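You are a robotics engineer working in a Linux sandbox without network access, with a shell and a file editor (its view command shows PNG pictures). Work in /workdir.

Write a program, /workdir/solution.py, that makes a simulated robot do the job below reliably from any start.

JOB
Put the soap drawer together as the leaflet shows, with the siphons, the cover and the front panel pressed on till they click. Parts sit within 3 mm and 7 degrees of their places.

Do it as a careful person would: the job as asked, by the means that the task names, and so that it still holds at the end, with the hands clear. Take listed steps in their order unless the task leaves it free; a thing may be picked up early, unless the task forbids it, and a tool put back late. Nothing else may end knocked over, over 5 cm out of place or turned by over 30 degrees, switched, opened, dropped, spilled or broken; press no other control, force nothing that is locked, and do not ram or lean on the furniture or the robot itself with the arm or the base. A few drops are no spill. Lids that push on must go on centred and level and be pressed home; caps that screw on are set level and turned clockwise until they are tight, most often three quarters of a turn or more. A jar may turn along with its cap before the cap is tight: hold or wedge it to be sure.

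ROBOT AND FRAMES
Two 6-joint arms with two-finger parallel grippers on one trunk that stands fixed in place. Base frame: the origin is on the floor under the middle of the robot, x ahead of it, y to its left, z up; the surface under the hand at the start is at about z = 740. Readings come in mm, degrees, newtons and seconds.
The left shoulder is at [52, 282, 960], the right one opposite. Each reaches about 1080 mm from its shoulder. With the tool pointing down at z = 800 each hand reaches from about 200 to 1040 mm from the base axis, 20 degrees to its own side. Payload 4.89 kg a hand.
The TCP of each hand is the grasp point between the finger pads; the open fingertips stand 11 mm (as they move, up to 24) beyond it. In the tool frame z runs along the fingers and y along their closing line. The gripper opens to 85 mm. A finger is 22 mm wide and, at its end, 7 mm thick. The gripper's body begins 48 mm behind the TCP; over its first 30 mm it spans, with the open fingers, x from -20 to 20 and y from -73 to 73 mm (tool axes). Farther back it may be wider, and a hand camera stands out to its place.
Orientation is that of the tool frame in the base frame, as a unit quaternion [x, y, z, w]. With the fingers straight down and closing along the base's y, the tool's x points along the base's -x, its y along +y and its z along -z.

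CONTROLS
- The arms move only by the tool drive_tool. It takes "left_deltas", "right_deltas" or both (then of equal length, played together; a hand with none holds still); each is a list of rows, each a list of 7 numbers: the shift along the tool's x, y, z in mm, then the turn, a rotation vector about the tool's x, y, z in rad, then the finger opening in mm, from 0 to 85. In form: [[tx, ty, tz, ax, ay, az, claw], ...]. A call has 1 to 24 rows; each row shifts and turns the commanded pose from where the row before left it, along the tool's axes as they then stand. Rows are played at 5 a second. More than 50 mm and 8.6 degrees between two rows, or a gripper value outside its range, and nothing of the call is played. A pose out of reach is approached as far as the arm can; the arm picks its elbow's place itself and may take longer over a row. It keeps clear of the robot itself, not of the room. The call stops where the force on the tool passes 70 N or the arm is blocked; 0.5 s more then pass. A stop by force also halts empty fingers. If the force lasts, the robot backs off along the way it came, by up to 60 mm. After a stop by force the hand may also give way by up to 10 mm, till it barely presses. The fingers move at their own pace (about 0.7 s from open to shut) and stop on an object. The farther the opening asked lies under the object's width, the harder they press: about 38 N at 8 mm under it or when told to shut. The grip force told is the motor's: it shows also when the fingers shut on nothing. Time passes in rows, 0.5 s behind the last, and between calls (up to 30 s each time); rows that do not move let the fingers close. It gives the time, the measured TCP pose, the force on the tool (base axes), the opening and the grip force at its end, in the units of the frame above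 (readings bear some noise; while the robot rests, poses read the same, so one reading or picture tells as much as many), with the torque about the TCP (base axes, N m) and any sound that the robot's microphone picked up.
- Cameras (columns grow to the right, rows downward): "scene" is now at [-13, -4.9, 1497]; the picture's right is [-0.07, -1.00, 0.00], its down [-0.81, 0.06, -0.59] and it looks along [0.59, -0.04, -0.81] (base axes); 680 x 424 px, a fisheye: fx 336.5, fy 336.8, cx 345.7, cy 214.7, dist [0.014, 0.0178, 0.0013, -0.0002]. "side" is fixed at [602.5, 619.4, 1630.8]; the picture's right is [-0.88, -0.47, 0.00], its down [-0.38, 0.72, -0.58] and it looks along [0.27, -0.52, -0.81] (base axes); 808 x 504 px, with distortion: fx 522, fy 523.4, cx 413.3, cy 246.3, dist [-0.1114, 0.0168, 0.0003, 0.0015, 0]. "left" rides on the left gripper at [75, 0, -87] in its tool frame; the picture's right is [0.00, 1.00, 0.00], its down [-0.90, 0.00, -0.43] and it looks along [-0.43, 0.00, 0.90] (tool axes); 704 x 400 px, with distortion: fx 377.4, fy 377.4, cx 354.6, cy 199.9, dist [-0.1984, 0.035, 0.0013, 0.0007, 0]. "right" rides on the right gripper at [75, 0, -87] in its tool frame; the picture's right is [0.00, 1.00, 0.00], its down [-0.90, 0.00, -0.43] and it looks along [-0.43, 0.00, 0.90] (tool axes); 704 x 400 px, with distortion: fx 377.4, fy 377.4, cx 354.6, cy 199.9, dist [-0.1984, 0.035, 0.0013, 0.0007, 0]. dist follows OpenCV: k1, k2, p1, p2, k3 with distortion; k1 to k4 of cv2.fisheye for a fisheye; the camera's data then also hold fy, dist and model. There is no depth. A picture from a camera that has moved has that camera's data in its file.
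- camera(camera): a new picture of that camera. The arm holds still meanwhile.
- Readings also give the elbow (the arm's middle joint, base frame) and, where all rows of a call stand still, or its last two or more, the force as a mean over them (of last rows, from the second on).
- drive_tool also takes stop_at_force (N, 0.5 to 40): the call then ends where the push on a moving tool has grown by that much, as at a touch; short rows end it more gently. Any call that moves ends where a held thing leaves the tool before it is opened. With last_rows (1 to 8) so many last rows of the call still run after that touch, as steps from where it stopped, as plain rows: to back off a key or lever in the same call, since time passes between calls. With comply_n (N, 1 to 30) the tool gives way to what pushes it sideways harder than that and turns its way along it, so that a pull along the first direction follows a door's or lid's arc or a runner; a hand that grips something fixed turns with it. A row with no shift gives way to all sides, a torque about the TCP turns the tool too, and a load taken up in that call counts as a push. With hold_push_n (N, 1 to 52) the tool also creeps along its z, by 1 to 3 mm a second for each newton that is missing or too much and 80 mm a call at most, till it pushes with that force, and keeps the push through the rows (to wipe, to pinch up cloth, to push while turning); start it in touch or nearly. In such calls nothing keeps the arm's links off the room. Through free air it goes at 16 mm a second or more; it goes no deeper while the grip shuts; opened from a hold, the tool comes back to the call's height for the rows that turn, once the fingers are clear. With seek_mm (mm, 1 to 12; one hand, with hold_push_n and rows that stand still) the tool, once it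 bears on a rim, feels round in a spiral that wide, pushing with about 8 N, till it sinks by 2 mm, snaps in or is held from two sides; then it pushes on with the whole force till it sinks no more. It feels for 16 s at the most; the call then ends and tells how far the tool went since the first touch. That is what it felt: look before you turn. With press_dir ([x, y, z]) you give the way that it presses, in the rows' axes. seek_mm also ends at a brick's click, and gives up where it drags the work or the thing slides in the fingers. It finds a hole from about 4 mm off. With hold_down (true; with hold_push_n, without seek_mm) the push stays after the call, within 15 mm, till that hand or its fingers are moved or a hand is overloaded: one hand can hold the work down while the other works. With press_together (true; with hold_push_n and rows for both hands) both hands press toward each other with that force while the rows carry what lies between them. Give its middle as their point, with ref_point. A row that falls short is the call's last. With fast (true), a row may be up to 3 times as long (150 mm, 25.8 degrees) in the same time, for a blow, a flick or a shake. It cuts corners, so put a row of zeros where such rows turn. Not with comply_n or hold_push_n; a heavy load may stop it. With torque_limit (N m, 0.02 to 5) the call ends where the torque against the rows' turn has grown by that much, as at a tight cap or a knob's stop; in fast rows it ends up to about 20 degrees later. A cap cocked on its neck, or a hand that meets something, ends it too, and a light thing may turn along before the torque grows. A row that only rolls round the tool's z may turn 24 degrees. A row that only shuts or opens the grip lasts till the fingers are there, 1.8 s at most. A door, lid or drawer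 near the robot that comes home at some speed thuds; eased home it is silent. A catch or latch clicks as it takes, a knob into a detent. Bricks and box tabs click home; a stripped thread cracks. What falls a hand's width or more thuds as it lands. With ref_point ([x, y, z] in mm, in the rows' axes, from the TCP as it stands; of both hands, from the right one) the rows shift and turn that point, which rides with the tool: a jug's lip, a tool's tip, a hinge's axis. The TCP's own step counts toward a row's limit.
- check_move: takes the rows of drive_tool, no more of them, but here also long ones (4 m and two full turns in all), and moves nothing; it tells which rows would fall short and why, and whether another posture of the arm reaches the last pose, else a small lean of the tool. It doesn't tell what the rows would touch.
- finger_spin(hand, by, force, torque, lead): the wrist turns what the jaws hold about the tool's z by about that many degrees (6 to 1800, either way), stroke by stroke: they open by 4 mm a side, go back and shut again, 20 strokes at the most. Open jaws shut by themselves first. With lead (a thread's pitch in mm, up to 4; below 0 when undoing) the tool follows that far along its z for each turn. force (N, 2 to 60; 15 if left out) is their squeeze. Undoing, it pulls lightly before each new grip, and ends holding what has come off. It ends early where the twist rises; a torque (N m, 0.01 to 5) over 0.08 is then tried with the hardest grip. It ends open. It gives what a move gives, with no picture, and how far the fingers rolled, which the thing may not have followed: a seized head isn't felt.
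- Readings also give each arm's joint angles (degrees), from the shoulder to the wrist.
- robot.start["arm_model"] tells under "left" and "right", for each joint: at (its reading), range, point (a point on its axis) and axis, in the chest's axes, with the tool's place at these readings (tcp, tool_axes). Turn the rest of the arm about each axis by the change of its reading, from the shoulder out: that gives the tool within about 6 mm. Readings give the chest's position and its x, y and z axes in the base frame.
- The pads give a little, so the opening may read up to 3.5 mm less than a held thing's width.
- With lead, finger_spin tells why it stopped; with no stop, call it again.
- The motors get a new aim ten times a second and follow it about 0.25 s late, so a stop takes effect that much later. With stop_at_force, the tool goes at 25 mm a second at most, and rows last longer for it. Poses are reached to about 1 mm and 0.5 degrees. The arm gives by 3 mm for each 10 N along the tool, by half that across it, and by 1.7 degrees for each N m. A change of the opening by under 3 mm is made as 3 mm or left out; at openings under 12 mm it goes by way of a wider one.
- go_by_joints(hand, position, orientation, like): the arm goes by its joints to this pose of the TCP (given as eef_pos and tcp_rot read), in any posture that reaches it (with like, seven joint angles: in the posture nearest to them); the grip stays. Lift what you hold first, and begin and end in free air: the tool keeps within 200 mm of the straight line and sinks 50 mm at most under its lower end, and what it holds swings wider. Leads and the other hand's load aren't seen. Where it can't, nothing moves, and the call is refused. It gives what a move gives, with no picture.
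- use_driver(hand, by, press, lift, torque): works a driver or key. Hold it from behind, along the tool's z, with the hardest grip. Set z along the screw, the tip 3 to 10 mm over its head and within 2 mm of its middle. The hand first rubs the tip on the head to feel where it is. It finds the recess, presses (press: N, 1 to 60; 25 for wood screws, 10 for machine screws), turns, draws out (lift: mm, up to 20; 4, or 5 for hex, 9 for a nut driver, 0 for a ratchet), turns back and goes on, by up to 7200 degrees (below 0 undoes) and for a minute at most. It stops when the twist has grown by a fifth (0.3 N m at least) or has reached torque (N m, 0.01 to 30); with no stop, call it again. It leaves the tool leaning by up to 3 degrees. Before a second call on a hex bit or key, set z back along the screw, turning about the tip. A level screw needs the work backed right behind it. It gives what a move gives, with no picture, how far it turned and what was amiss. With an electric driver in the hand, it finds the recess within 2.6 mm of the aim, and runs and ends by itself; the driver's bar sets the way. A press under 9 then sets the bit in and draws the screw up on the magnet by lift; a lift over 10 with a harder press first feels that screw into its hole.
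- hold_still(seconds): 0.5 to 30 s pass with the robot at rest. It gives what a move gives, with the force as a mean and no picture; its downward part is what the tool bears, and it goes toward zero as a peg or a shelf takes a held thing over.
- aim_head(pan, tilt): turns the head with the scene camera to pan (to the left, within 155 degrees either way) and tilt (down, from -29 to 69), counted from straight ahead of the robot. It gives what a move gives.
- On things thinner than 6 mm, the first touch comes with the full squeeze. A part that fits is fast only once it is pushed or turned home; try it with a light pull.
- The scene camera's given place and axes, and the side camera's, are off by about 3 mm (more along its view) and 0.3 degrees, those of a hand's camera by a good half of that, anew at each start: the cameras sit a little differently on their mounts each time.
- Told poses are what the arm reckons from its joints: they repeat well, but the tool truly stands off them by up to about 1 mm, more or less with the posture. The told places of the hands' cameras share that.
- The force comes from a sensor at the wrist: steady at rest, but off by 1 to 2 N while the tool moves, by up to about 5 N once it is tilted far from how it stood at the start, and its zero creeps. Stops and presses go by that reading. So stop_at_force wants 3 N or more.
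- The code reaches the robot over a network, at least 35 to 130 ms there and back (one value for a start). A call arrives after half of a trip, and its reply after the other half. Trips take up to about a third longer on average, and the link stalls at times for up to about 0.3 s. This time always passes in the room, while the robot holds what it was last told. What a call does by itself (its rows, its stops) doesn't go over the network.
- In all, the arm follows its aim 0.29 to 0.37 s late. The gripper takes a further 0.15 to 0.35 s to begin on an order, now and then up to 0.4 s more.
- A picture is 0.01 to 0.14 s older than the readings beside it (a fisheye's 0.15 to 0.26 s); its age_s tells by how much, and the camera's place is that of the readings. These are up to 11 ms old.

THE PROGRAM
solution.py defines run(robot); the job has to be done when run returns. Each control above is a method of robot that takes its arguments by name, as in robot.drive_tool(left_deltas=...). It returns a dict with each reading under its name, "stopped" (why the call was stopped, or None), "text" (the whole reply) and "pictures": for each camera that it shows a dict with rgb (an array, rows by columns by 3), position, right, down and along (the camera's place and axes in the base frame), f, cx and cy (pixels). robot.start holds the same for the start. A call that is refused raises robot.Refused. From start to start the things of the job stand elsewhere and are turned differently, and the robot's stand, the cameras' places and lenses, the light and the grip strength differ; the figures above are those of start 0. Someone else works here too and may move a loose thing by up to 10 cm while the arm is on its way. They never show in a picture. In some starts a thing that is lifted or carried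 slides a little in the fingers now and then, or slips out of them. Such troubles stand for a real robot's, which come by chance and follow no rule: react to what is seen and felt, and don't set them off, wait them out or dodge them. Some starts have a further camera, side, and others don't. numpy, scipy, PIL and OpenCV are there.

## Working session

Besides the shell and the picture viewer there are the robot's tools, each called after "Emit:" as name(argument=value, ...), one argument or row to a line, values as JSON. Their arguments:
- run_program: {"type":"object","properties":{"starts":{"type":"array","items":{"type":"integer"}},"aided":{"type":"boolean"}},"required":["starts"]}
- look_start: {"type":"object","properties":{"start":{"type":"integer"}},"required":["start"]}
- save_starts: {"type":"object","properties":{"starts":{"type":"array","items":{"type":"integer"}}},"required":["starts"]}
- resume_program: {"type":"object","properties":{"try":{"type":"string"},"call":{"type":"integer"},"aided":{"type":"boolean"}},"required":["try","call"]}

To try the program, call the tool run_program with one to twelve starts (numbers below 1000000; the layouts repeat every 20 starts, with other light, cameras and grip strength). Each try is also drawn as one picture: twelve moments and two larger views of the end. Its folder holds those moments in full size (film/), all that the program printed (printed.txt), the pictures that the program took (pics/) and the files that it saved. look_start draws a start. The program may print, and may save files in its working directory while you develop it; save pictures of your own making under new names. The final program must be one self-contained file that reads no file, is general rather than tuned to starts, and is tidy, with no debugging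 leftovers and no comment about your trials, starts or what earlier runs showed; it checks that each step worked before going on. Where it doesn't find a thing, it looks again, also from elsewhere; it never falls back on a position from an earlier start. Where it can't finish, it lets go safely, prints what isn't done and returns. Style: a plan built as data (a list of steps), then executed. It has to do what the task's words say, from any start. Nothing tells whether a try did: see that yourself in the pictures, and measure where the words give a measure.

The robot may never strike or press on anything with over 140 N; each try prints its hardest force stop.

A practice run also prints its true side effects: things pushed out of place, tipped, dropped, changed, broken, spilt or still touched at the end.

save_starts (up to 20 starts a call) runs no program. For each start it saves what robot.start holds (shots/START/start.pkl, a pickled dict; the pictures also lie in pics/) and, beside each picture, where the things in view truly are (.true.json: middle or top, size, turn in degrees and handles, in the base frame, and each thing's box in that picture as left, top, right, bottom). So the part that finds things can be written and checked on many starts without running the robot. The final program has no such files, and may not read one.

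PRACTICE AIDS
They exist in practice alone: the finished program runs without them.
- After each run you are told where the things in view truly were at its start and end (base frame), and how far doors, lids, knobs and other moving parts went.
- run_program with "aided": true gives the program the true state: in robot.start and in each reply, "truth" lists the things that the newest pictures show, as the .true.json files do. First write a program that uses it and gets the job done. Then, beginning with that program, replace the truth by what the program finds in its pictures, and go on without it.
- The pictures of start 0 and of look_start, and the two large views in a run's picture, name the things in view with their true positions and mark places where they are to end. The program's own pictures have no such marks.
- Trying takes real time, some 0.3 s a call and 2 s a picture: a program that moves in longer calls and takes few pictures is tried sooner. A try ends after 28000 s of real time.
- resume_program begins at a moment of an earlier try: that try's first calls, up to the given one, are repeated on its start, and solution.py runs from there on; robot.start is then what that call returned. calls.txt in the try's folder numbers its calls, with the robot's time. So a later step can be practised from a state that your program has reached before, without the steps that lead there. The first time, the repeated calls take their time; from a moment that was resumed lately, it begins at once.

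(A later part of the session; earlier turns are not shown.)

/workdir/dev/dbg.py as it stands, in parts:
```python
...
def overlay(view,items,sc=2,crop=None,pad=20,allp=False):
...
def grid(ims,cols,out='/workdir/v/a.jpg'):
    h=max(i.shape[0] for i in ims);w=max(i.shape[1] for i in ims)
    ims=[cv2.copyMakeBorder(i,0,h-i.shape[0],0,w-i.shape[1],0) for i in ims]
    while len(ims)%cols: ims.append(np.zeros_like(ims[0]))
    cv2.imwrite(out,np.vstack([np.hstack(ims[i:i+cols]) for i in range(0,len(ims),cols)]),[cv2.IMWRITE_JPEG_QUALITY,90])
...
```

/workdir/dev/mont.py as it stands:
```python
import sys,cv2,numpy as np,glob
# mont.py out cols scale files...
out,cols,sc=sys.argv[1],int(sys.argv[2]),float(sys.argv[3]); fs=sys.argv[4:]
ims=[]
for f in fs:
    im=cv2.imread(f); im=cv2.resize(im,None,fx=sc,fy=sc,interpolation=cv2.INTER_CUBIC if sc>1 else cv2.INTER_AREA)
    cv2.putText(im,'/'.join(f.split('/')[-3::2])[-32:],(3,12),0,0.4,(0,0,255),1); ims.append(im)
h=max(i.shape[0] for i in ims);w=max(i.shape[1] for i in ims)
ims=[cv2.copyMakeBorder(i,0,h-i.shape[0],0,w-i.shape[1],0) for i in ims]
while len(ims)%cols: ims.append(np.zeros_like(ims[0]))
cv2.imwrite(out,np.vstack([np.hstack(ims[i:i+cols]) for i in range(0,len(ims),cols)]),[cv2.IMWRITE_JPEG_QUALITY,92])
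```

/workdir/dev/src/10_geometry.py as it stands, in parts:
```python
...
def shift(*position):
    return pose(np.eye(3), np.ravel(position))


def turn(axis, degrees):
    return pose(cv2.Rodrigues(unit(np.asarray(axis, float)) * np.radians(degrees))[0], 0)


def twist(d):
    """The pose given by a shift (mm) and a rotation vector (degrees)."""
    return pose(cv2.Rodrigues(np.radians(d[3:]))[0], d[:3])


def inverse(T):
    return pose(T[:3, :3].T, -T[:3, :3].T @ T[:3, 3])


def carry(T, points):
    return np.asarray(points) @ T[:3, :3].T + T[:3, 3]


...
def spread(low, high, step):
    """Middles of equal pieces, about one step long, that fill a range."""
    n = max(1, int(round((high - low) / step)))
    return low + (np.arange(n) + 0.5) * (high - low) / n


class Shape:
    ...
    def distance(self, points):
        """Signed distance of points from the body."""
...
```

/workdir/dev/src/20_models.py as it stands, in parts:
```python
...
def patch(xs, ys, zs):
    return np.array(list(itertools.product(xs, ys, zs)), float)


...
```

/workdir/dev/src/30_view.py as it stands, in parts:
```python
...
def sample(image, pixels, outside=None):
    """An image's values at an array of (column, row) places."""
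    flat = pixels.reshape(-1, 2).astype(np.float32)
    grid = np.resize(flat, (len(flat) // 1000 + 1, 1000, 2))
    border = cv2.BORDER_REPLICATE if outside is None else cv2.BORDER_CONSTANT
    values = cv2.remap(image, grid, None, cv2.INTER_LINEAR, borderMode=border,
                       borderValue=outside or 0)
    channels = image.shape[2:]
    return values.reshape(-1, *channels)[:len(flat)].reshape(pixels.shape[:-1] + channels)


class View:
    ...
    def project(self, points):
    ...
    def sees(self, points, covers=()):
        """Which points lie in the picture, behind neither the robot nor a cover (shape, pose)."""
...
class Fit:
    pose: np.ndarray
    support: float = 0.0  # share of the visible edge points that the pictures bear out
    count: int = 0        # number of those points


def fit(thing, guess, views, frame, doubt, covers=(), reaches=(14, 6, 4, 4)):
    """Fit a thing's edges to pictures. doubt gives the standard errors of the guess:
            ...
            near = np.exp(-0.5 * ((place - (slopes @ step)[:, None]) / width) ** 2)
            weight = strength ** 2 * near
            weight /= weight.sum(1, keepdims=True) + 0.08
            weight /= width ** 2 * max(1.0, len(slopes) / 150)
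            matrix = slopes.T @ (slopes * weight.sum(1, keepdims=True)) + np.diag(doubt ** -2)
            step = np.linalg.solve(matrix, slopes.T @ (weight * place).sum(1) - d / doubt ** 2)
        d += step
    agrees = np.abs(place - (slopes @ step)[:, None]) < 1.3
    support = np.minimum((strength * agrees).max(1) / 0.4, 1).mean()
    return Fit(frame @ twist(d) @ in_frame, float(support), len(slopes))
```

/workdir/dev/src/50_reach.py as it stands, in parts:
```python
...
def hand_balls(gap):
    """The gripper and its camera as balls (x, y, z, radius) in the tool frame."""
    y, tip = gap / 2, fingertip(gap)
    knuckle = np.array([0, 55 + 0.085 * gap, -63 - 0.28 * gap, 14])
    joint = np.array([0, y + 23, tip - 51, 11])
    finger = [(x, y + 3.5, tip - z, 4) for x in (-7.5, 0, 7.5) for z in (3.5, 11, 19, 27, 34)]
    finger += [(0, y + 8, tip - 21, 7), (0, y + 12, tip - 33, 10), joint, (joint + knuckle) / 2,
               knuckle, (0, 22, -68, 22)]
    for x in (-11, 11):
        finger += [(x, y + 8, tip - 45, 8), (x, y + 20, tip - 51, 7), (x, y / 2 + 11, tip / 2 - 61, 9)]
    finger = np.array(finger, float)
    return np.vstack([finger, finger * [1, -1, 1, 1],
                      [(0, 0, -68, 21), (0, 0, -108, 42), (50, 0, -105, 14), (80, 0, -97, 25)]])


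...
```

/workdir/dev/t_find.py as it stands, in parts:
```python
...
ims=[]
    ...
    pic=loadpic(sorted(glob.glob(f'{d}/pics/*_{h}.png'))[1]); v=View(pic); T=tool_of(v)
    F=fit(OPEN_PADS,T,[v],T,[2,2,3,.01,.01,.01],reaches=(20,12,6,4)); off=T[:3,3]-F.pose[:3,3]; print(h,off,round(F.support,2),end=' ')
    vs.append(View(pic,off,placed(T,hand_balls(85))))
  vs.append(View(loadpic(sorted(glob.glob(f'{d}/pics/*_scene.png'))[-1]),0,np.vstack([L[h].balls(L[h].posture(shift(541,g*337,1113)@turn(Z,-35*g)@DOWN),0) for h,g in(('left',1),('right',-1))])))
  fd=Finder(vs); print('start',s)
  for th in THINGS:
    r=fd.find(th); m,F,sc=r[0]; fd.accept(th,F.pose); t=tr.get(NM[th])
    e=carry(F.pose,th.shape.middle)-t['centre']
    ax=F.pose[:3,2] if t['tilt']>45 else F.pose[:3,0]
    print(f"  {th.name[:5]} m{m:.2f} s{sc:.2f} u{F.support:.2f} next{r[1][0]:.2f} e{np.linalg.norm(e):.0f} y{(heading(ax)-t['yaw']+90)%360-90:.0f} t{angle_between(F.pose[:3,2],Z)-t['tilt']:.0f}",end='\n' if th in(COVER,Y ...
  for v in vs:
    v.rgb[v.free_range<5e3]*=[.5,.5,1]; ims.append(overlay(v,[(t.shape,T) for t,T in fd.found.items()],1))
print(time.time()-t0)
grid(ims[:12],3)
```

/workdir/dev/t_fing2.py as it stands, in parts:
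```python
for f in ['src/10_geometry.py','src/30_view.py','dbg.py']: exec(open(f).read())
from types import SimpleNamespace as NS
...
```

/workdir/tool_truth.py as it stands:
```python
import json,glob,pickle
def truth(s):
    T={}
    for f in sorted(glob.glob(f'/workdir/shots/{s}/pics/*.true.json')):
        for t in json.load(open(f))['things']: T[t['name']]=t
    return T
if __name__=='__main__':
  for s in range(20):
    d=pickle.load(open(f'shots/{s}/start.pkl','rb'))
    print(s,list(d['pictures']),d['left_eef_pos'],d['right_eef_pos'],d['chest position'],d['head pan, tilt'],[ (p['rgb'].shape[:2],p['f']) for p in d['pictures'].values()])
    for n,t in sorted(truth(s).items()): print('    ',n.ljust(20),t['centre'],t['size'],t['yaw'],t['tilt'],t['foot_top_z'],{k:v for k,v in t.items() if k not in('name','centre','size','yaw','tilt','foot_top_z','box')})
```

View /workdir/v/a.jpg

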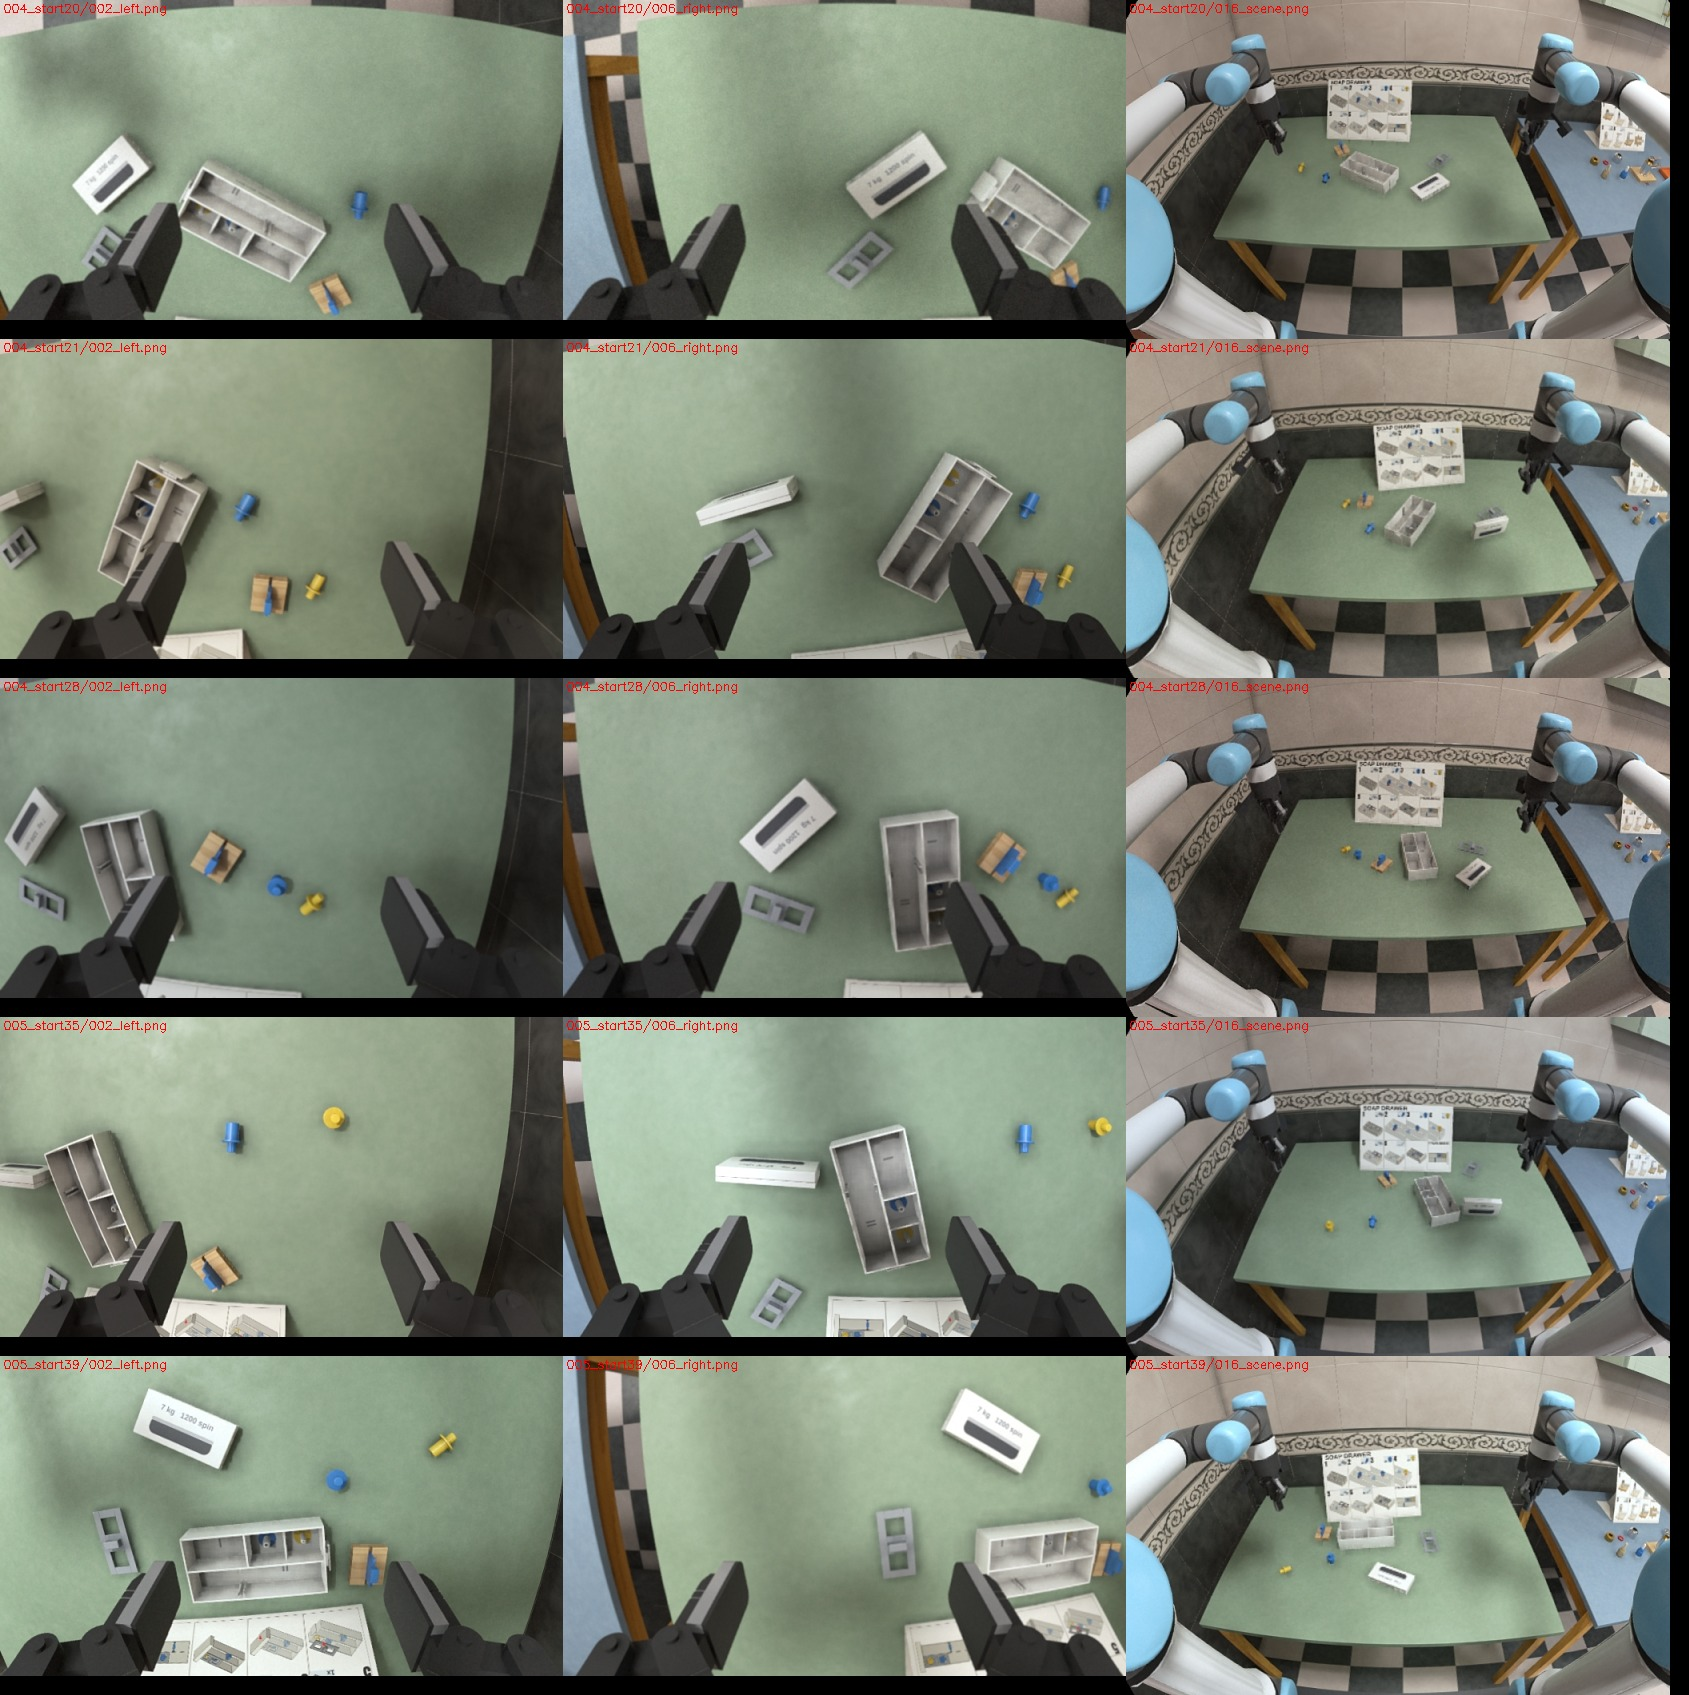

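```bash
cd /workdir/dev && sed -i "s/t=tr.get(NM\[th\])/t=tr.get(NM[th],dict(centre=[0,0,0],tilt=0,yaw=0))/" t_find.py && python3 t_find.py 25 26 28 35 | tail -13
```

```text
left [-0.29 -0.21  0.87] 0.76 right [-0.9   1.14  5.27] 0.83 start 25
  leafl m0.70 s0.32 u0.55 next0.29 e1110 y-0 t62  drawe m1.23 s0.82 u0.82 next1.14 e1 y-0 t0  front m1.60 s0.82 u0.93 next1.39 e4 y-0 t1  cover m1.15 s0.64 u0.84 next1.15 e2 y180 t0
  slott m1.14 s0.54 u0.87 next1.14 e4 y180 t0  flap m1.03 s0.48 u0.79 next1.03 e3 y1 t1  blue  m1.24 s0.67 u0.91 next0.84 e2 y181 t0  yello m1.31 s0.68 u0.97 next1.31 e3 y265 t0
left [-0.39 -0.75  0.77] 0.79 right [-0.67  0.15 -0.04] 0.81 start 26
  leafl m0.64 s0.30 u0.50 next0.33 e788 y95 t61  drawe m1.24 s0.79 u0.84 next1.16 e0 y-0 t0  front m1.40 s0.65 u0.93 next1.30 e2 y-0 t0  cover m1.29 s0.68 u0.95 next1.29 e1 y-1 t0
  slott m1.10 s0.52 u0.84 next1.10 e1 y180 t0  flap m1.06 s0.71 u0.71 next1.06 e1 y1 t0  blue  m1.28 s0.70 u0.93 next0.84 e1 y180 t-0  yello m1.36 s0.71 u1.00 next1.36 e5 y90 t1
left [2.89 1.7  3.37] 0.76 right [1.22 1.57 1.75] 0.76 start 28
  leafl m0.79 s0.29 u0.65 next0.61 e1307 y86 t64  drawe m1.21 s0.77 u0.82 next1.11 e3 y-0 t0  front m1.60 s0.87 u0.87 next1.21 e3 y-0 t-0  cover m1.17 s0.62 u0.86 next1.17 e4 y180 t0
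  slott m1.11 s0.47 u0.88 next1.11 e3 y180 t0  flap m1.15 s0.63 u0.83 next1.15 e1 y181 t0  blue  m1.37 s0.77 u0.98 next1.36 e2 y83 t1  yello m1.34 s0.74 u0.97 next0.84 e3 y180 t-0
left [-1.98 -0.01  4.93] 0.83 right [-0.11 -0.93  5.72] 0.82 start 35
  leafl m0.70 s0.31 u0.55 next0.39 e1255 y88 t61  drawe m1.17 s0.68 u0.83 next1.06 e3 y-0 t0  front m1.60 s0.69 u0.94 next1.17 e3 y0 t1  cover m0.97 s0.55 u0.70 next0.97 e3 y180 t0
  slott m1.10 s0.58 u0.80 next1.10 e1172 y122 t0  flap m0.63 s0.45 u0.41 next0.63 e4 y150 t0  blue  m1.13 s0.64 u0.81 next0.83 e2 y180 t0  yello m1.25 s0.73 u0.88 next1.25 e1 y63 t0
12.917174100875854
```

View /workdir/v/a.jpg

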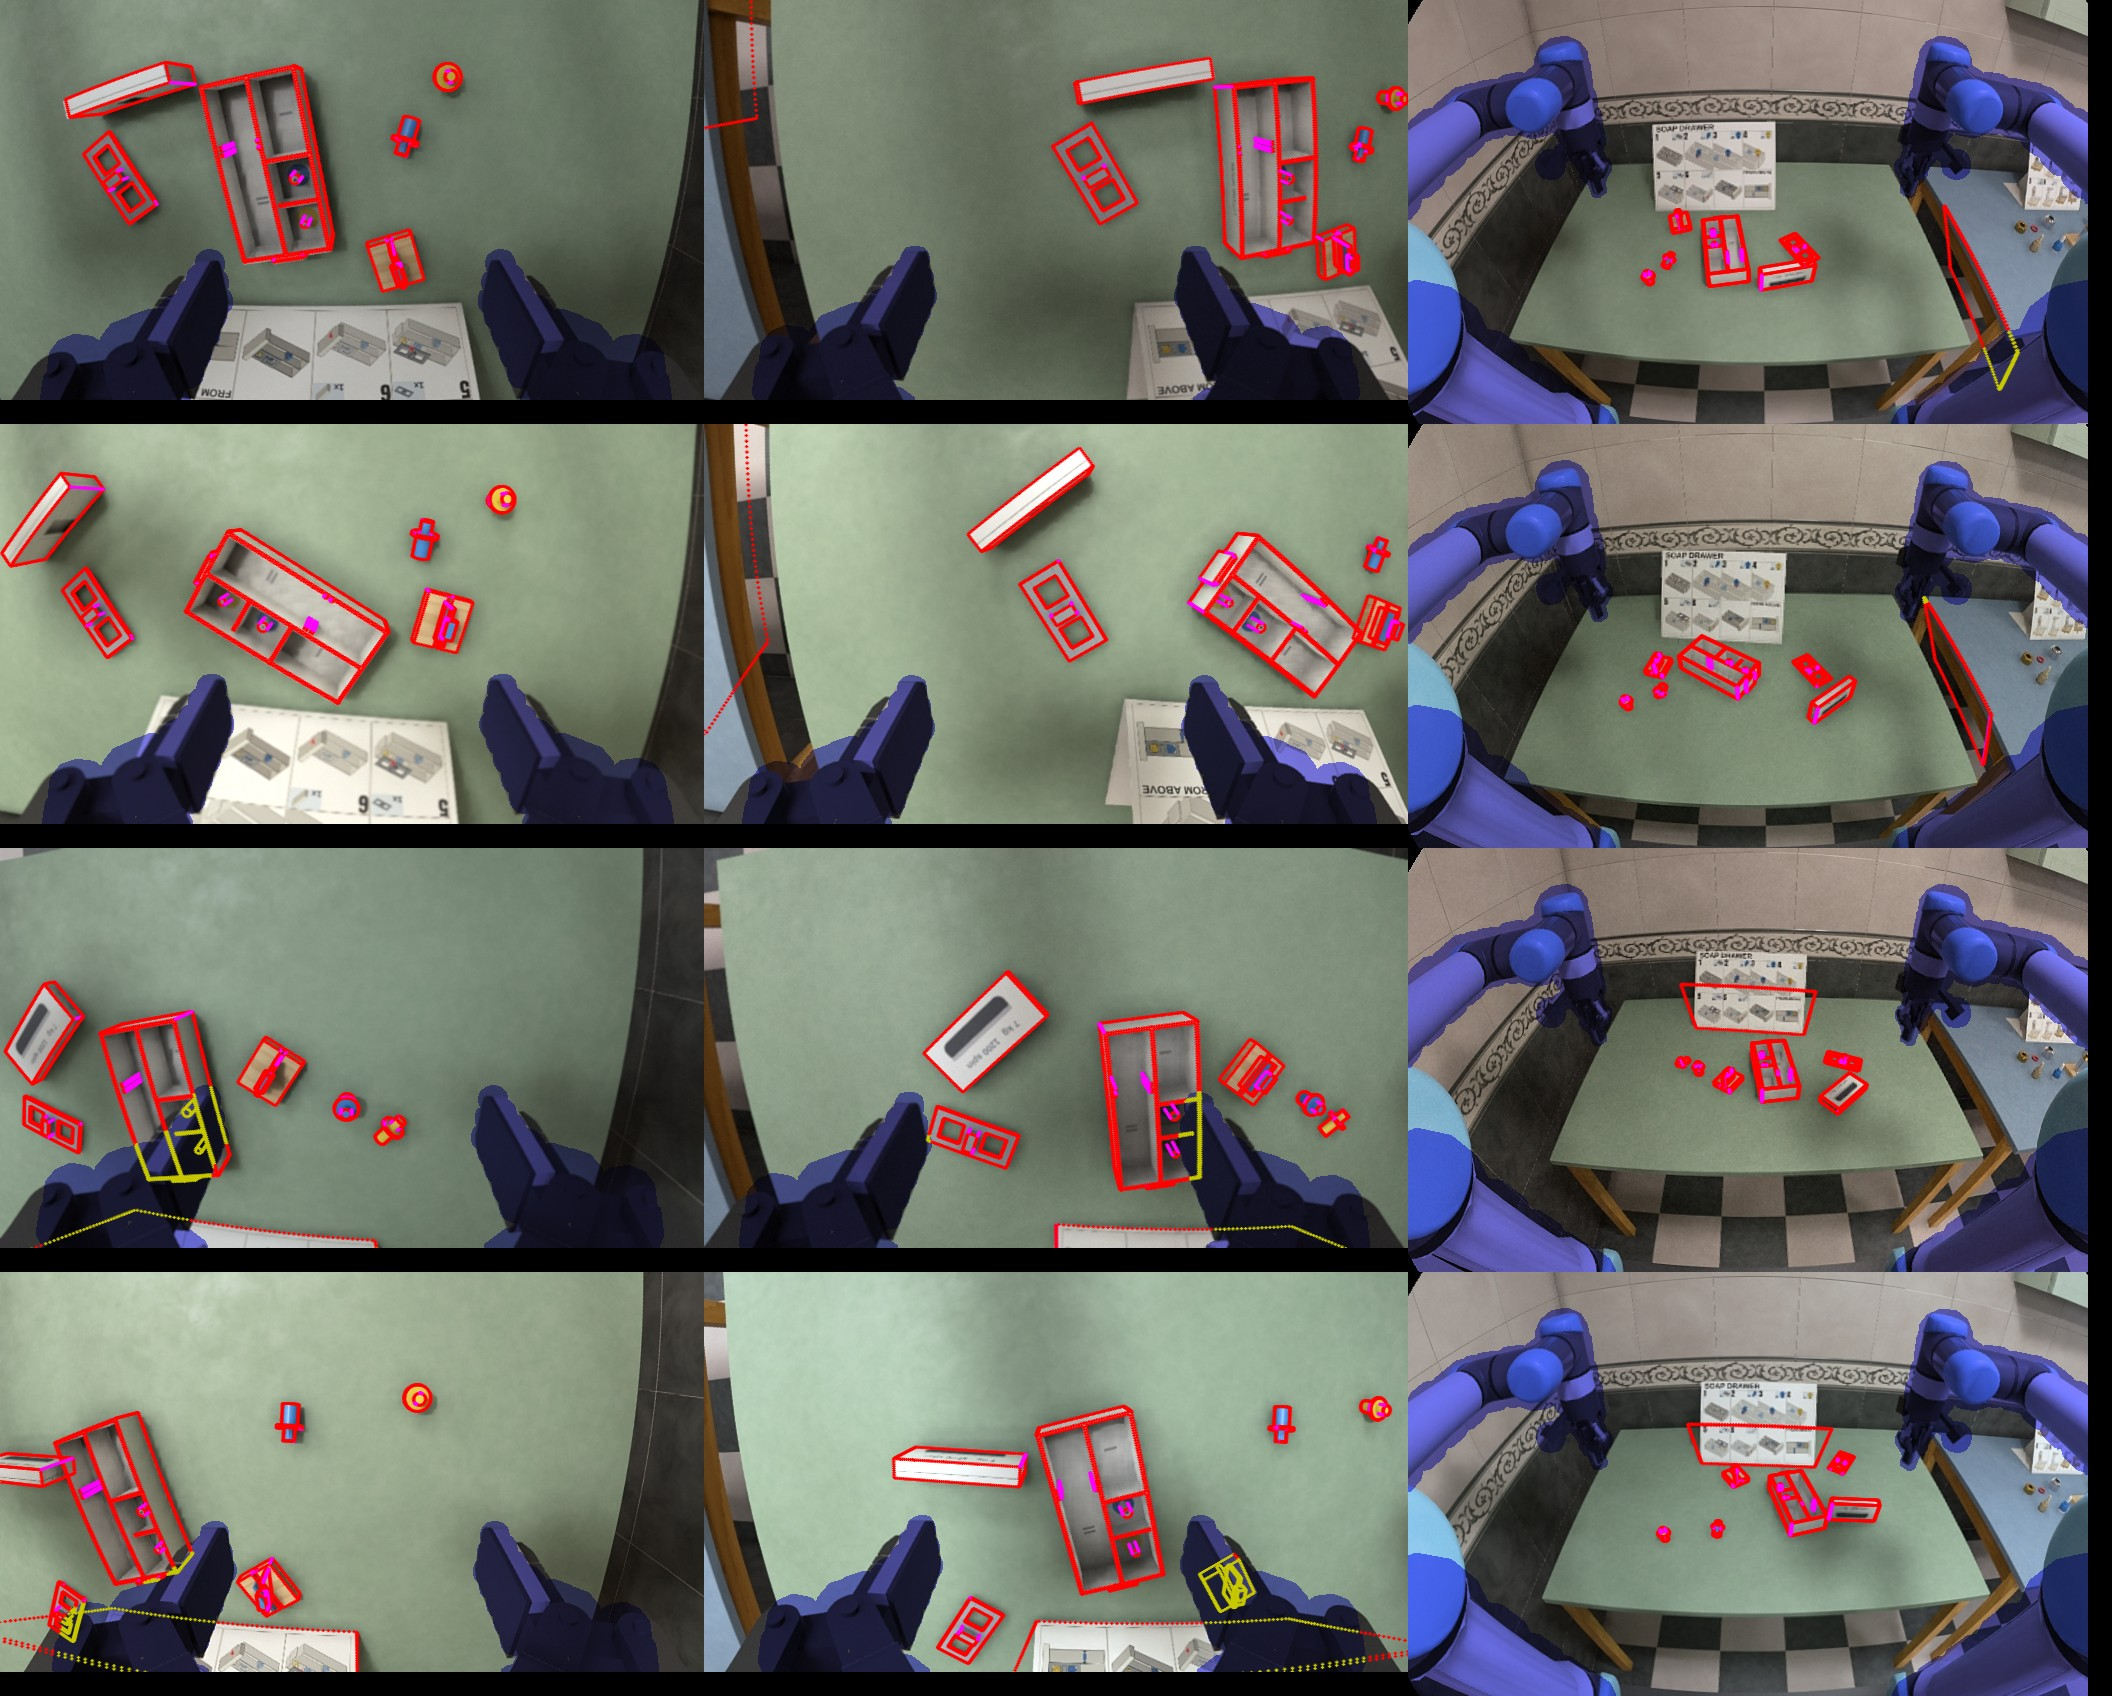

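```bash
cd /workdir/dev && cat > src/40_search.py <<'E'
# ----------------------------------------------------------------------------
# Finding a thing anywhere on the table
# ----------------------------------------------------------------------------

CELL = 4.0
GRID = np.stack(np.meshgrid(np.arange(400, 1250, CELL), np.arange(-620, 620, CELL), [TABLE_Z],
                            indexing="ij"), -1)[:, :, 0]


def probes(thing, rest):
    """Points that show the colour of a resting thing, and points beside it that do not."""
    if thing is LEAFLET:
        across, up = range(-200, 201, 20), (-125, -70, -15)
        return (carry(rest, patch(across, (*up, 120), [0])),
                np.vstack([carry(rest, patch((-230, -224, -218, 218, 224, 230), up, [0])),
                           patch(across, [-76], [0])]))
    top = carry(rest, thing.shape.points)[:, 2].max()
    span = np.arange(-thing.shape.radius // CELL - 4, thing.shape.radius // CELL + 5) * CELL
    inner, outer = [], []
    for share in (0.35, 0.6, 0.87):
        layer = patch(span, span, [share * top])
        inside = thing.shape.distance(carry(inverse(rest), layer)).reshape(len(span), -1) < 2
        if thing is DRAWER:
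            inside = ndimage.binary_fill_holes(inside)
        away = ndimage.distance_transform_edt(~inside).ravel()
        inner.append(layer[away == 0])
        outer.append(layer[(away > 1.2) & (away < 4)])
    return np.vstack(inner), np.vstack(outer)


def marks_seen(thing, T, views, covers):
    """How well the light and dark patches of a thing agree with a pose: from -1 to 1."""
    total = 0.0
    for points, colour, weight in thing.marks:
        points = carry(T, points)
        values = np.concatenate([
            sample(view.classes[colour], view.project(points))[
                view.sees(points, [*covers, (thing.shape, T)])] for view in views])
        total += weight * (values - 0.3 * (weight > 0)).sum() / max(len(values), len(points))
    return total


class Finder:
    """Searches a set of views. What has been found hides its share of each picture."""

    def __init__(self, views):
        self.views = views
        self.found = {}

    def _occupancy(self, colour, height):
        """How surely each cell at a height shows a colour in all views that see it."""
        cells = GRID + height * Z
        least, count = np.ones(cells.shape[:2], np.float32), 0
        for view in self.views:
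            pixels = view.project(cells)
            seen = sample(view.free_range, pixels, 0) > 5e3
            for thing, T in self.found.items():
                outline = cv2.convexHull(np.int32(view.project(carry(T, thing.shape.points))))
                area = cv2.fillConvexPoly(np.zeros(view.level.shape, np.uint8), outline, 1)
                within = seen & (sample(cv2.dilate(area, None, iterations=2), pixels) > 0)
                seen[within] = thing.colour != colour and view.sees(cells[within], [(thing.shape, T)])
            least = np.minimum(least, np.where(seen, sample(view.classes[colour], pixels), 1))
            count = count + seen
        return least * np.array([0.2, 0.75, 1], np.float32)[np.minimum(count, 2)]

    def _guesses(self, thing):
        """For each rest, the place and heading on the table where its probes score best."""
        layers = {}
        for rest in thing.rests:
            inner, outer = probes(thing, rest)
            points = np.vstack([inner, outer]) / CELL
            weights = np.repeat([1 / len(inner), -0.8 / len(outer)], [len(inner), len(outer)])
            half = int(np.hypot(*points.T[:2]).max()) + 2
            row, column, level = np.rint(points + [half, half, 0]).astype(int).T
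            kernels = np.zeros((level.max() + 1, 2 * half + 1, 2 * half + 1), np.float32)
            np.add.at(kernels, (level, row, column), weights)
            for k in set(level) - set(layers):
                layers[k] = self._occupancy(thing.colour, k * CELL)
            peaks = []
            for yaw in spread(0, 360, min(10, 800 / thing.shape.radius)):
                spin = cv2.getRotationMatrix2D((half, half), yaw, 1)
                score = sum(cv2.filter2D(layers[k], -1,
                                         cv2.warpAffine(kernels[k], spin, kernels[k].shape),
                                         borderType=cv2.BORDER_CONSTANT) for k in set(level))
                best = np.unravel_index(score.argmax(), score.shape)
                peaks.append((score[best], shift(GRID[best]) @ turn(Z, yaw), rest))
            yield max(peaks, key=lambda peak: peak[0])

    def find(self, thing):
        """The likeliest fit of a thing."""
        covers = [(other.shape, T) for other, T in self.found.items()]
        guesses = list(self._guesses(thing))
        least = max(guess[0] for guess in guesses) - 0.25
        best, best_merit = None, -np.inf
        for yaws in ((0, 180), (-40, -20, 20, 40, 160, 200)):
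            for (score, stand, rest), yaw in itertools.product(guesses, yaws):
                if score < least:
                    continue
                result = fit_resting(thing, stand @ turn(Z, yaw) @ rest, self.views, covers)
                merit = (0.5 * score + result.support
                         + 0.5 * marks_seen(thing, result.pose, self.views, covers))
                if merit > best_merit:
                    best, best_merit = result, merit
            if best.support > 0.7:
                break
        return best
E
python3 - <<'E'
p='src/30_view.py'; s=open(p).read()
s=s.replace("    count: int = 0        # number of those points\n","")
s=s.replace("""    support = np.minimum((strength * agrees).max(1) / 0.4, 1).mean()
    return Fit(frame @ twist(d) @ in_frame, float(support), len(slopes))
""","""    support = np.minimum((strength * agrees).max(1) / 0.4, 1).sum() / max(len(slopes), 40)
    return Fit(frame @ twist(d) @ in_frame, float(support))


def fit_resting(thing, guess, views, covers):
    \"\"\"Fit a thing that lies on the table near a guess.\"\"\"
    tilt = 1.5 if thing.shape.radius < 50 else 0.2
    return fit(thing, guess, views, shift(carry(guess, thing.shape.middle)),
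               (4, 4, 1, tilt, tilt, min(7, 500 / thing.shape.radius)), covers)
""")
s=s.replace("    grid = np.resize(flat, (len(flat) // 1000 + 1, 1000, 2))\n","    grid = np.resize(flat, (len(flat) // 1000 + 1, 1000, 2))\n")
open(p,'w').write(s.rstrip()+'\n')
p='src/50_reach.py'; s=open(p).read()
s=s.replace("(0, y + 8, tip - 21, 7), (0, y + 12, tip - 33, 10)","(0, y + 9.5, tip - 17, 7), (0, y + 12, tip - 31, 10)").replace("joint = np.array([0, y + 23, tip - 51, 11])","joint = np.array([0, y + 24, tip - 51, 12])")
open(p,'w').write(s)
p='t_find.py'; s=open(p).read()
s=s.replace("r=fd.find(th); m,F,sc=r[0]; fd.accept(th,F.pose)","F=fd.find(th); fd.found[th]=F.pose").replace("m{m:.2f} s{sc:.2f} ","").replace(" next{r[1][0]:.2f}","").replace("(COVER,YELLOW_SIPHON)","(YELLOW_SIPHON,)").replace("print(h,off,round(F.support,2),end=' ')","pass").replace("print('start',s)","print(s,end='')").replace("th.name[:5]","th.name[:2]")
s=s.replace("    v.rgb[v.free_range<5e3]*=[.5,.5,1]; ims.append(overlay(v,[(t.shape,T) for t,T in fd.found.items()],1))","    if v.fisheye: ims.append(overlay(v,[(t.shape,T) for t,T in fd.found.items() if t is LEAFLET],1)[80:330,150:550])").replace("grid(ims[:12],3)","grid(ims,5,f'../v/f{sys.argv[1]}.jpg')")
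open(p,'w').write(s)
E
export OMP_NUM_THREADS=1 OPENBLAS_NUM_THREADS=1; python3 t_find.py $(seq 20 29) > /tmp/a.txt & python3 t_find.py $(seq 30 39) > /tmp/b.txt; wait; tail -qn +3 /tmp/a.txt /tmp/b.txt; python3 mont.py ../v/a.jpg 1 1 ../v/f20.jpg ../v/f30.jpg
```

```text
20  le u0.89 e1457 y265 t63  dr u0.86 e2 y-0 t0  fr u0.99 e1 y-0 t-0  co u0.88 e2 y180 t0  sl u0.93 e1277 y-63 t2  fl u0.78 e2 y177 t3  bl u0.85 e4 y181 t0  ye u0.72 e5 y188 t2
21  le u0.92 e1399 y-81 t63  dr u0.87 e3 y0 t0  fr u0.95 e3 y-0 t0  co u0.87 e3 y180 t0  sl u0.93 e3 y181 t1  fl u0.77 e2 y3 t2  bl u0.90 e4 y180 t0  ye u0.93 e5 y180 t-0
22  le u0.88 e1375 y-81 t63  dr u0.83 e4 y0 t0  fr u0.90 e2 y1 t0  co u0.85 e3 y-0 t0  sl u0.83 e5 y179 t4  fl u0.42 e172 y82 t4  bl u0.84 e5 y180 t-2  ye u0.85 e6 y180 t-0
23  le u0.95 e1329 y263 t63  dr u0.82 e2 y1 t0  fr u0.89 e2 y0 t0  co u0.90 e3 y-0 t0  sl u0.88 e4 y179 t2  fl u0.83 e3 y179 t2  bl u0.90 e3 y179 t-1  ye u0.94 e4 y180 t-1
24  le u0.71 e1419 y262 t63  dr u0.74 e4 y-0 t0  fr u0.65 e496 y14 t90  co u0.67 e4 y180 t0  sl u0.75 e1192 y95 t1  fl u0.36 e161 y81 t5  bl u0.55 e12 y264 t93  ye u0.63 e5 y179 t-2
25  le u0.87 e1297 y-89 t63  dr u0.83 e1 y-0 t0  fr u0.91 e4 y-0 t0  co u0.84 e2 y180 t0  sl u0.87 e4 y180 t0  fl u0.78 e3 y181 t2  bl u0.91 e2 y181 t2  ye u0.97 e4 y270 t2
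26  le u0.79 e26 y-1 t63  dr u0.84 e1 y-0 t0  fr u0.93 e2 y-0 t0  co u0.95 e1 y-1 t0  sl u0.84 e1 y-0 t2  fl u0.73 e1 y181 t1  bl u0.93 e1 y180 t0  ye u1.00 e5 y-85 t2
27  le u0.79 e1332 y-87 t63  dr u0.70 e3 y-0 t0  fr u0.75 e1 y1 t1  co u0.77 e4 y180 t0  sl u0.80 e3 y-0 t0  fl u0.37 e131 y200 t7  bl u0.77 e2 y33 t1  ye u0.80 e3 y180 t1
28  le u0.93 e1408 y264 t63  dr u0.82 e3 y-0 t0  fr u0.87 e3 y-0 t-0  co u0.85 e4 y-0 t0  sl u0.88 e3 y0 t0  fl u0.41 e106 y250 t4  bl u0.68 e5 y-66 t78  ye u0.97 e3 y181 t-1
29  le u0.96 e1354 y266 t63  dr u0.92 e3 y0 t0  fr u0.96 e2 y-0 t0  co u0.92 e3 y180 t0  sl u0.89 e3 y179 t2  fl u0.36 e143 y267 t5  bl u1.00 e3 y7 t1  ye u0.88 e4 y180 t0
11.546281576156616
30  le u0.89 e1382 y263 t63  dr u0.82 e2 y0 t0  fr u0.93 e1 y0 t-0  co u0.80 e2 y181 t0  sl u0.85 e1233 y95 t0  fl u0.71 e3 y180 t2  bl u0.80 e2 y180 t-1  ye u0.80 e2 y179 t-1
31  le u0.90 e1346 y-86 t63  dr u0.91 e4 y-0 t0  fr u0.96 e3 y1 t0  co u0.92 e5 y1 t0  sl u0.84 e5 y0 t1  fl u0.74 e4 y2 t2  bl u0.86 e3 y180 t-1  ye u0.76 e5 y183 t3
32  le u0.86 e1293 y257 t63  dr u0.77 e2 y-0 t0  fr u0.96 e5 y0 t0  co u0.86 e3 y0 t0  sl u0.86 e2 y0 t1  fl u0.37 e99 y-63 t1  bl u0.74 e4 y179 t0  ye u0.83 e4 y181 t0
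33  le u0.94 e1339 y-86 t63  dr u0.87 e2 y-0 t0  fr u0.97 e2 y0 t0  co u0.88 e5 y180 t0  sl u0.86 e4 y0 t1  fl u0.79 e3 y1 t1  bl u0.93 e3 y181 t-1  ye u0.88 e3 y180 t-1
34  le u0.91 e1361 y261 t63  dr u0.88 e4 y0 t0  fr u0.94 e3 y-0 t-0  co u0.93 e5 y-0 t0  sl u0.89 e4 y180 t1  fl u0.80 e2 y0 t1  bl u0.86 e4 y180 t1  ye u0.94 e3 y180 t1
35  le u0.89 e1360 y267 t63  dr u0.83 e3 y-0 t0  fr u0.93 e3 y0 t0  co u0.70 e3 y-0 t0  sl u0.83 e1172 y122 t2  fl u0.85 e2 y-2 t2  bl u0.82 e2 y180 t1  ye u0.88 e1 y68 t2
36  le u0.92 e1337 y-88 t63  dr u0.85 e2 y-0 t0  fr u0.94 e3 y-0 t0  co u0.89 e5 y-0 t0  sl u0.91 e3 y180 t2  fl u0.79 e3 y180 t0  bl u1.00 e1 y-78 t1  ye u0.99 e2 y177 t1
37  le u0.80 e1397 y-78 t63  dr u0.67 e2 y-0 t0  fr u0.54 e2 y-1 t-0  co u0.64 e3 y-0 t0  sl u0.62 e2 y-0 t0  fl u0.56 e1 y181 t2  bl u0.65 e2 y179 t-1  ye u0.63 e13 y12 t48
38  le u0.79 e1318 y-88 t63  dr u0.65 e4 y1 t0  fr u0.72 e5 y0 t-0  co u0.52 e1 y180 t0  sl u0.74 e2 y1 t1  fl u0.60 e2 y1 t2  bl u0.77 e4 y169 t1  ye u0.81 e4 y267 t1
39  le u0.86 e1323 y-84 t63  dr u0.78 e3 y-0 t0  fr u0.90 e2 y0 t0  co u0.88 e4 y-0 t0  sl u0.84 e4 y-0 t2  fl u0.71 e2 y180 t2  bl u0.97 e2 y117 t1  ye u0.90 e5 y180 t-1
11.289875507354736
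```

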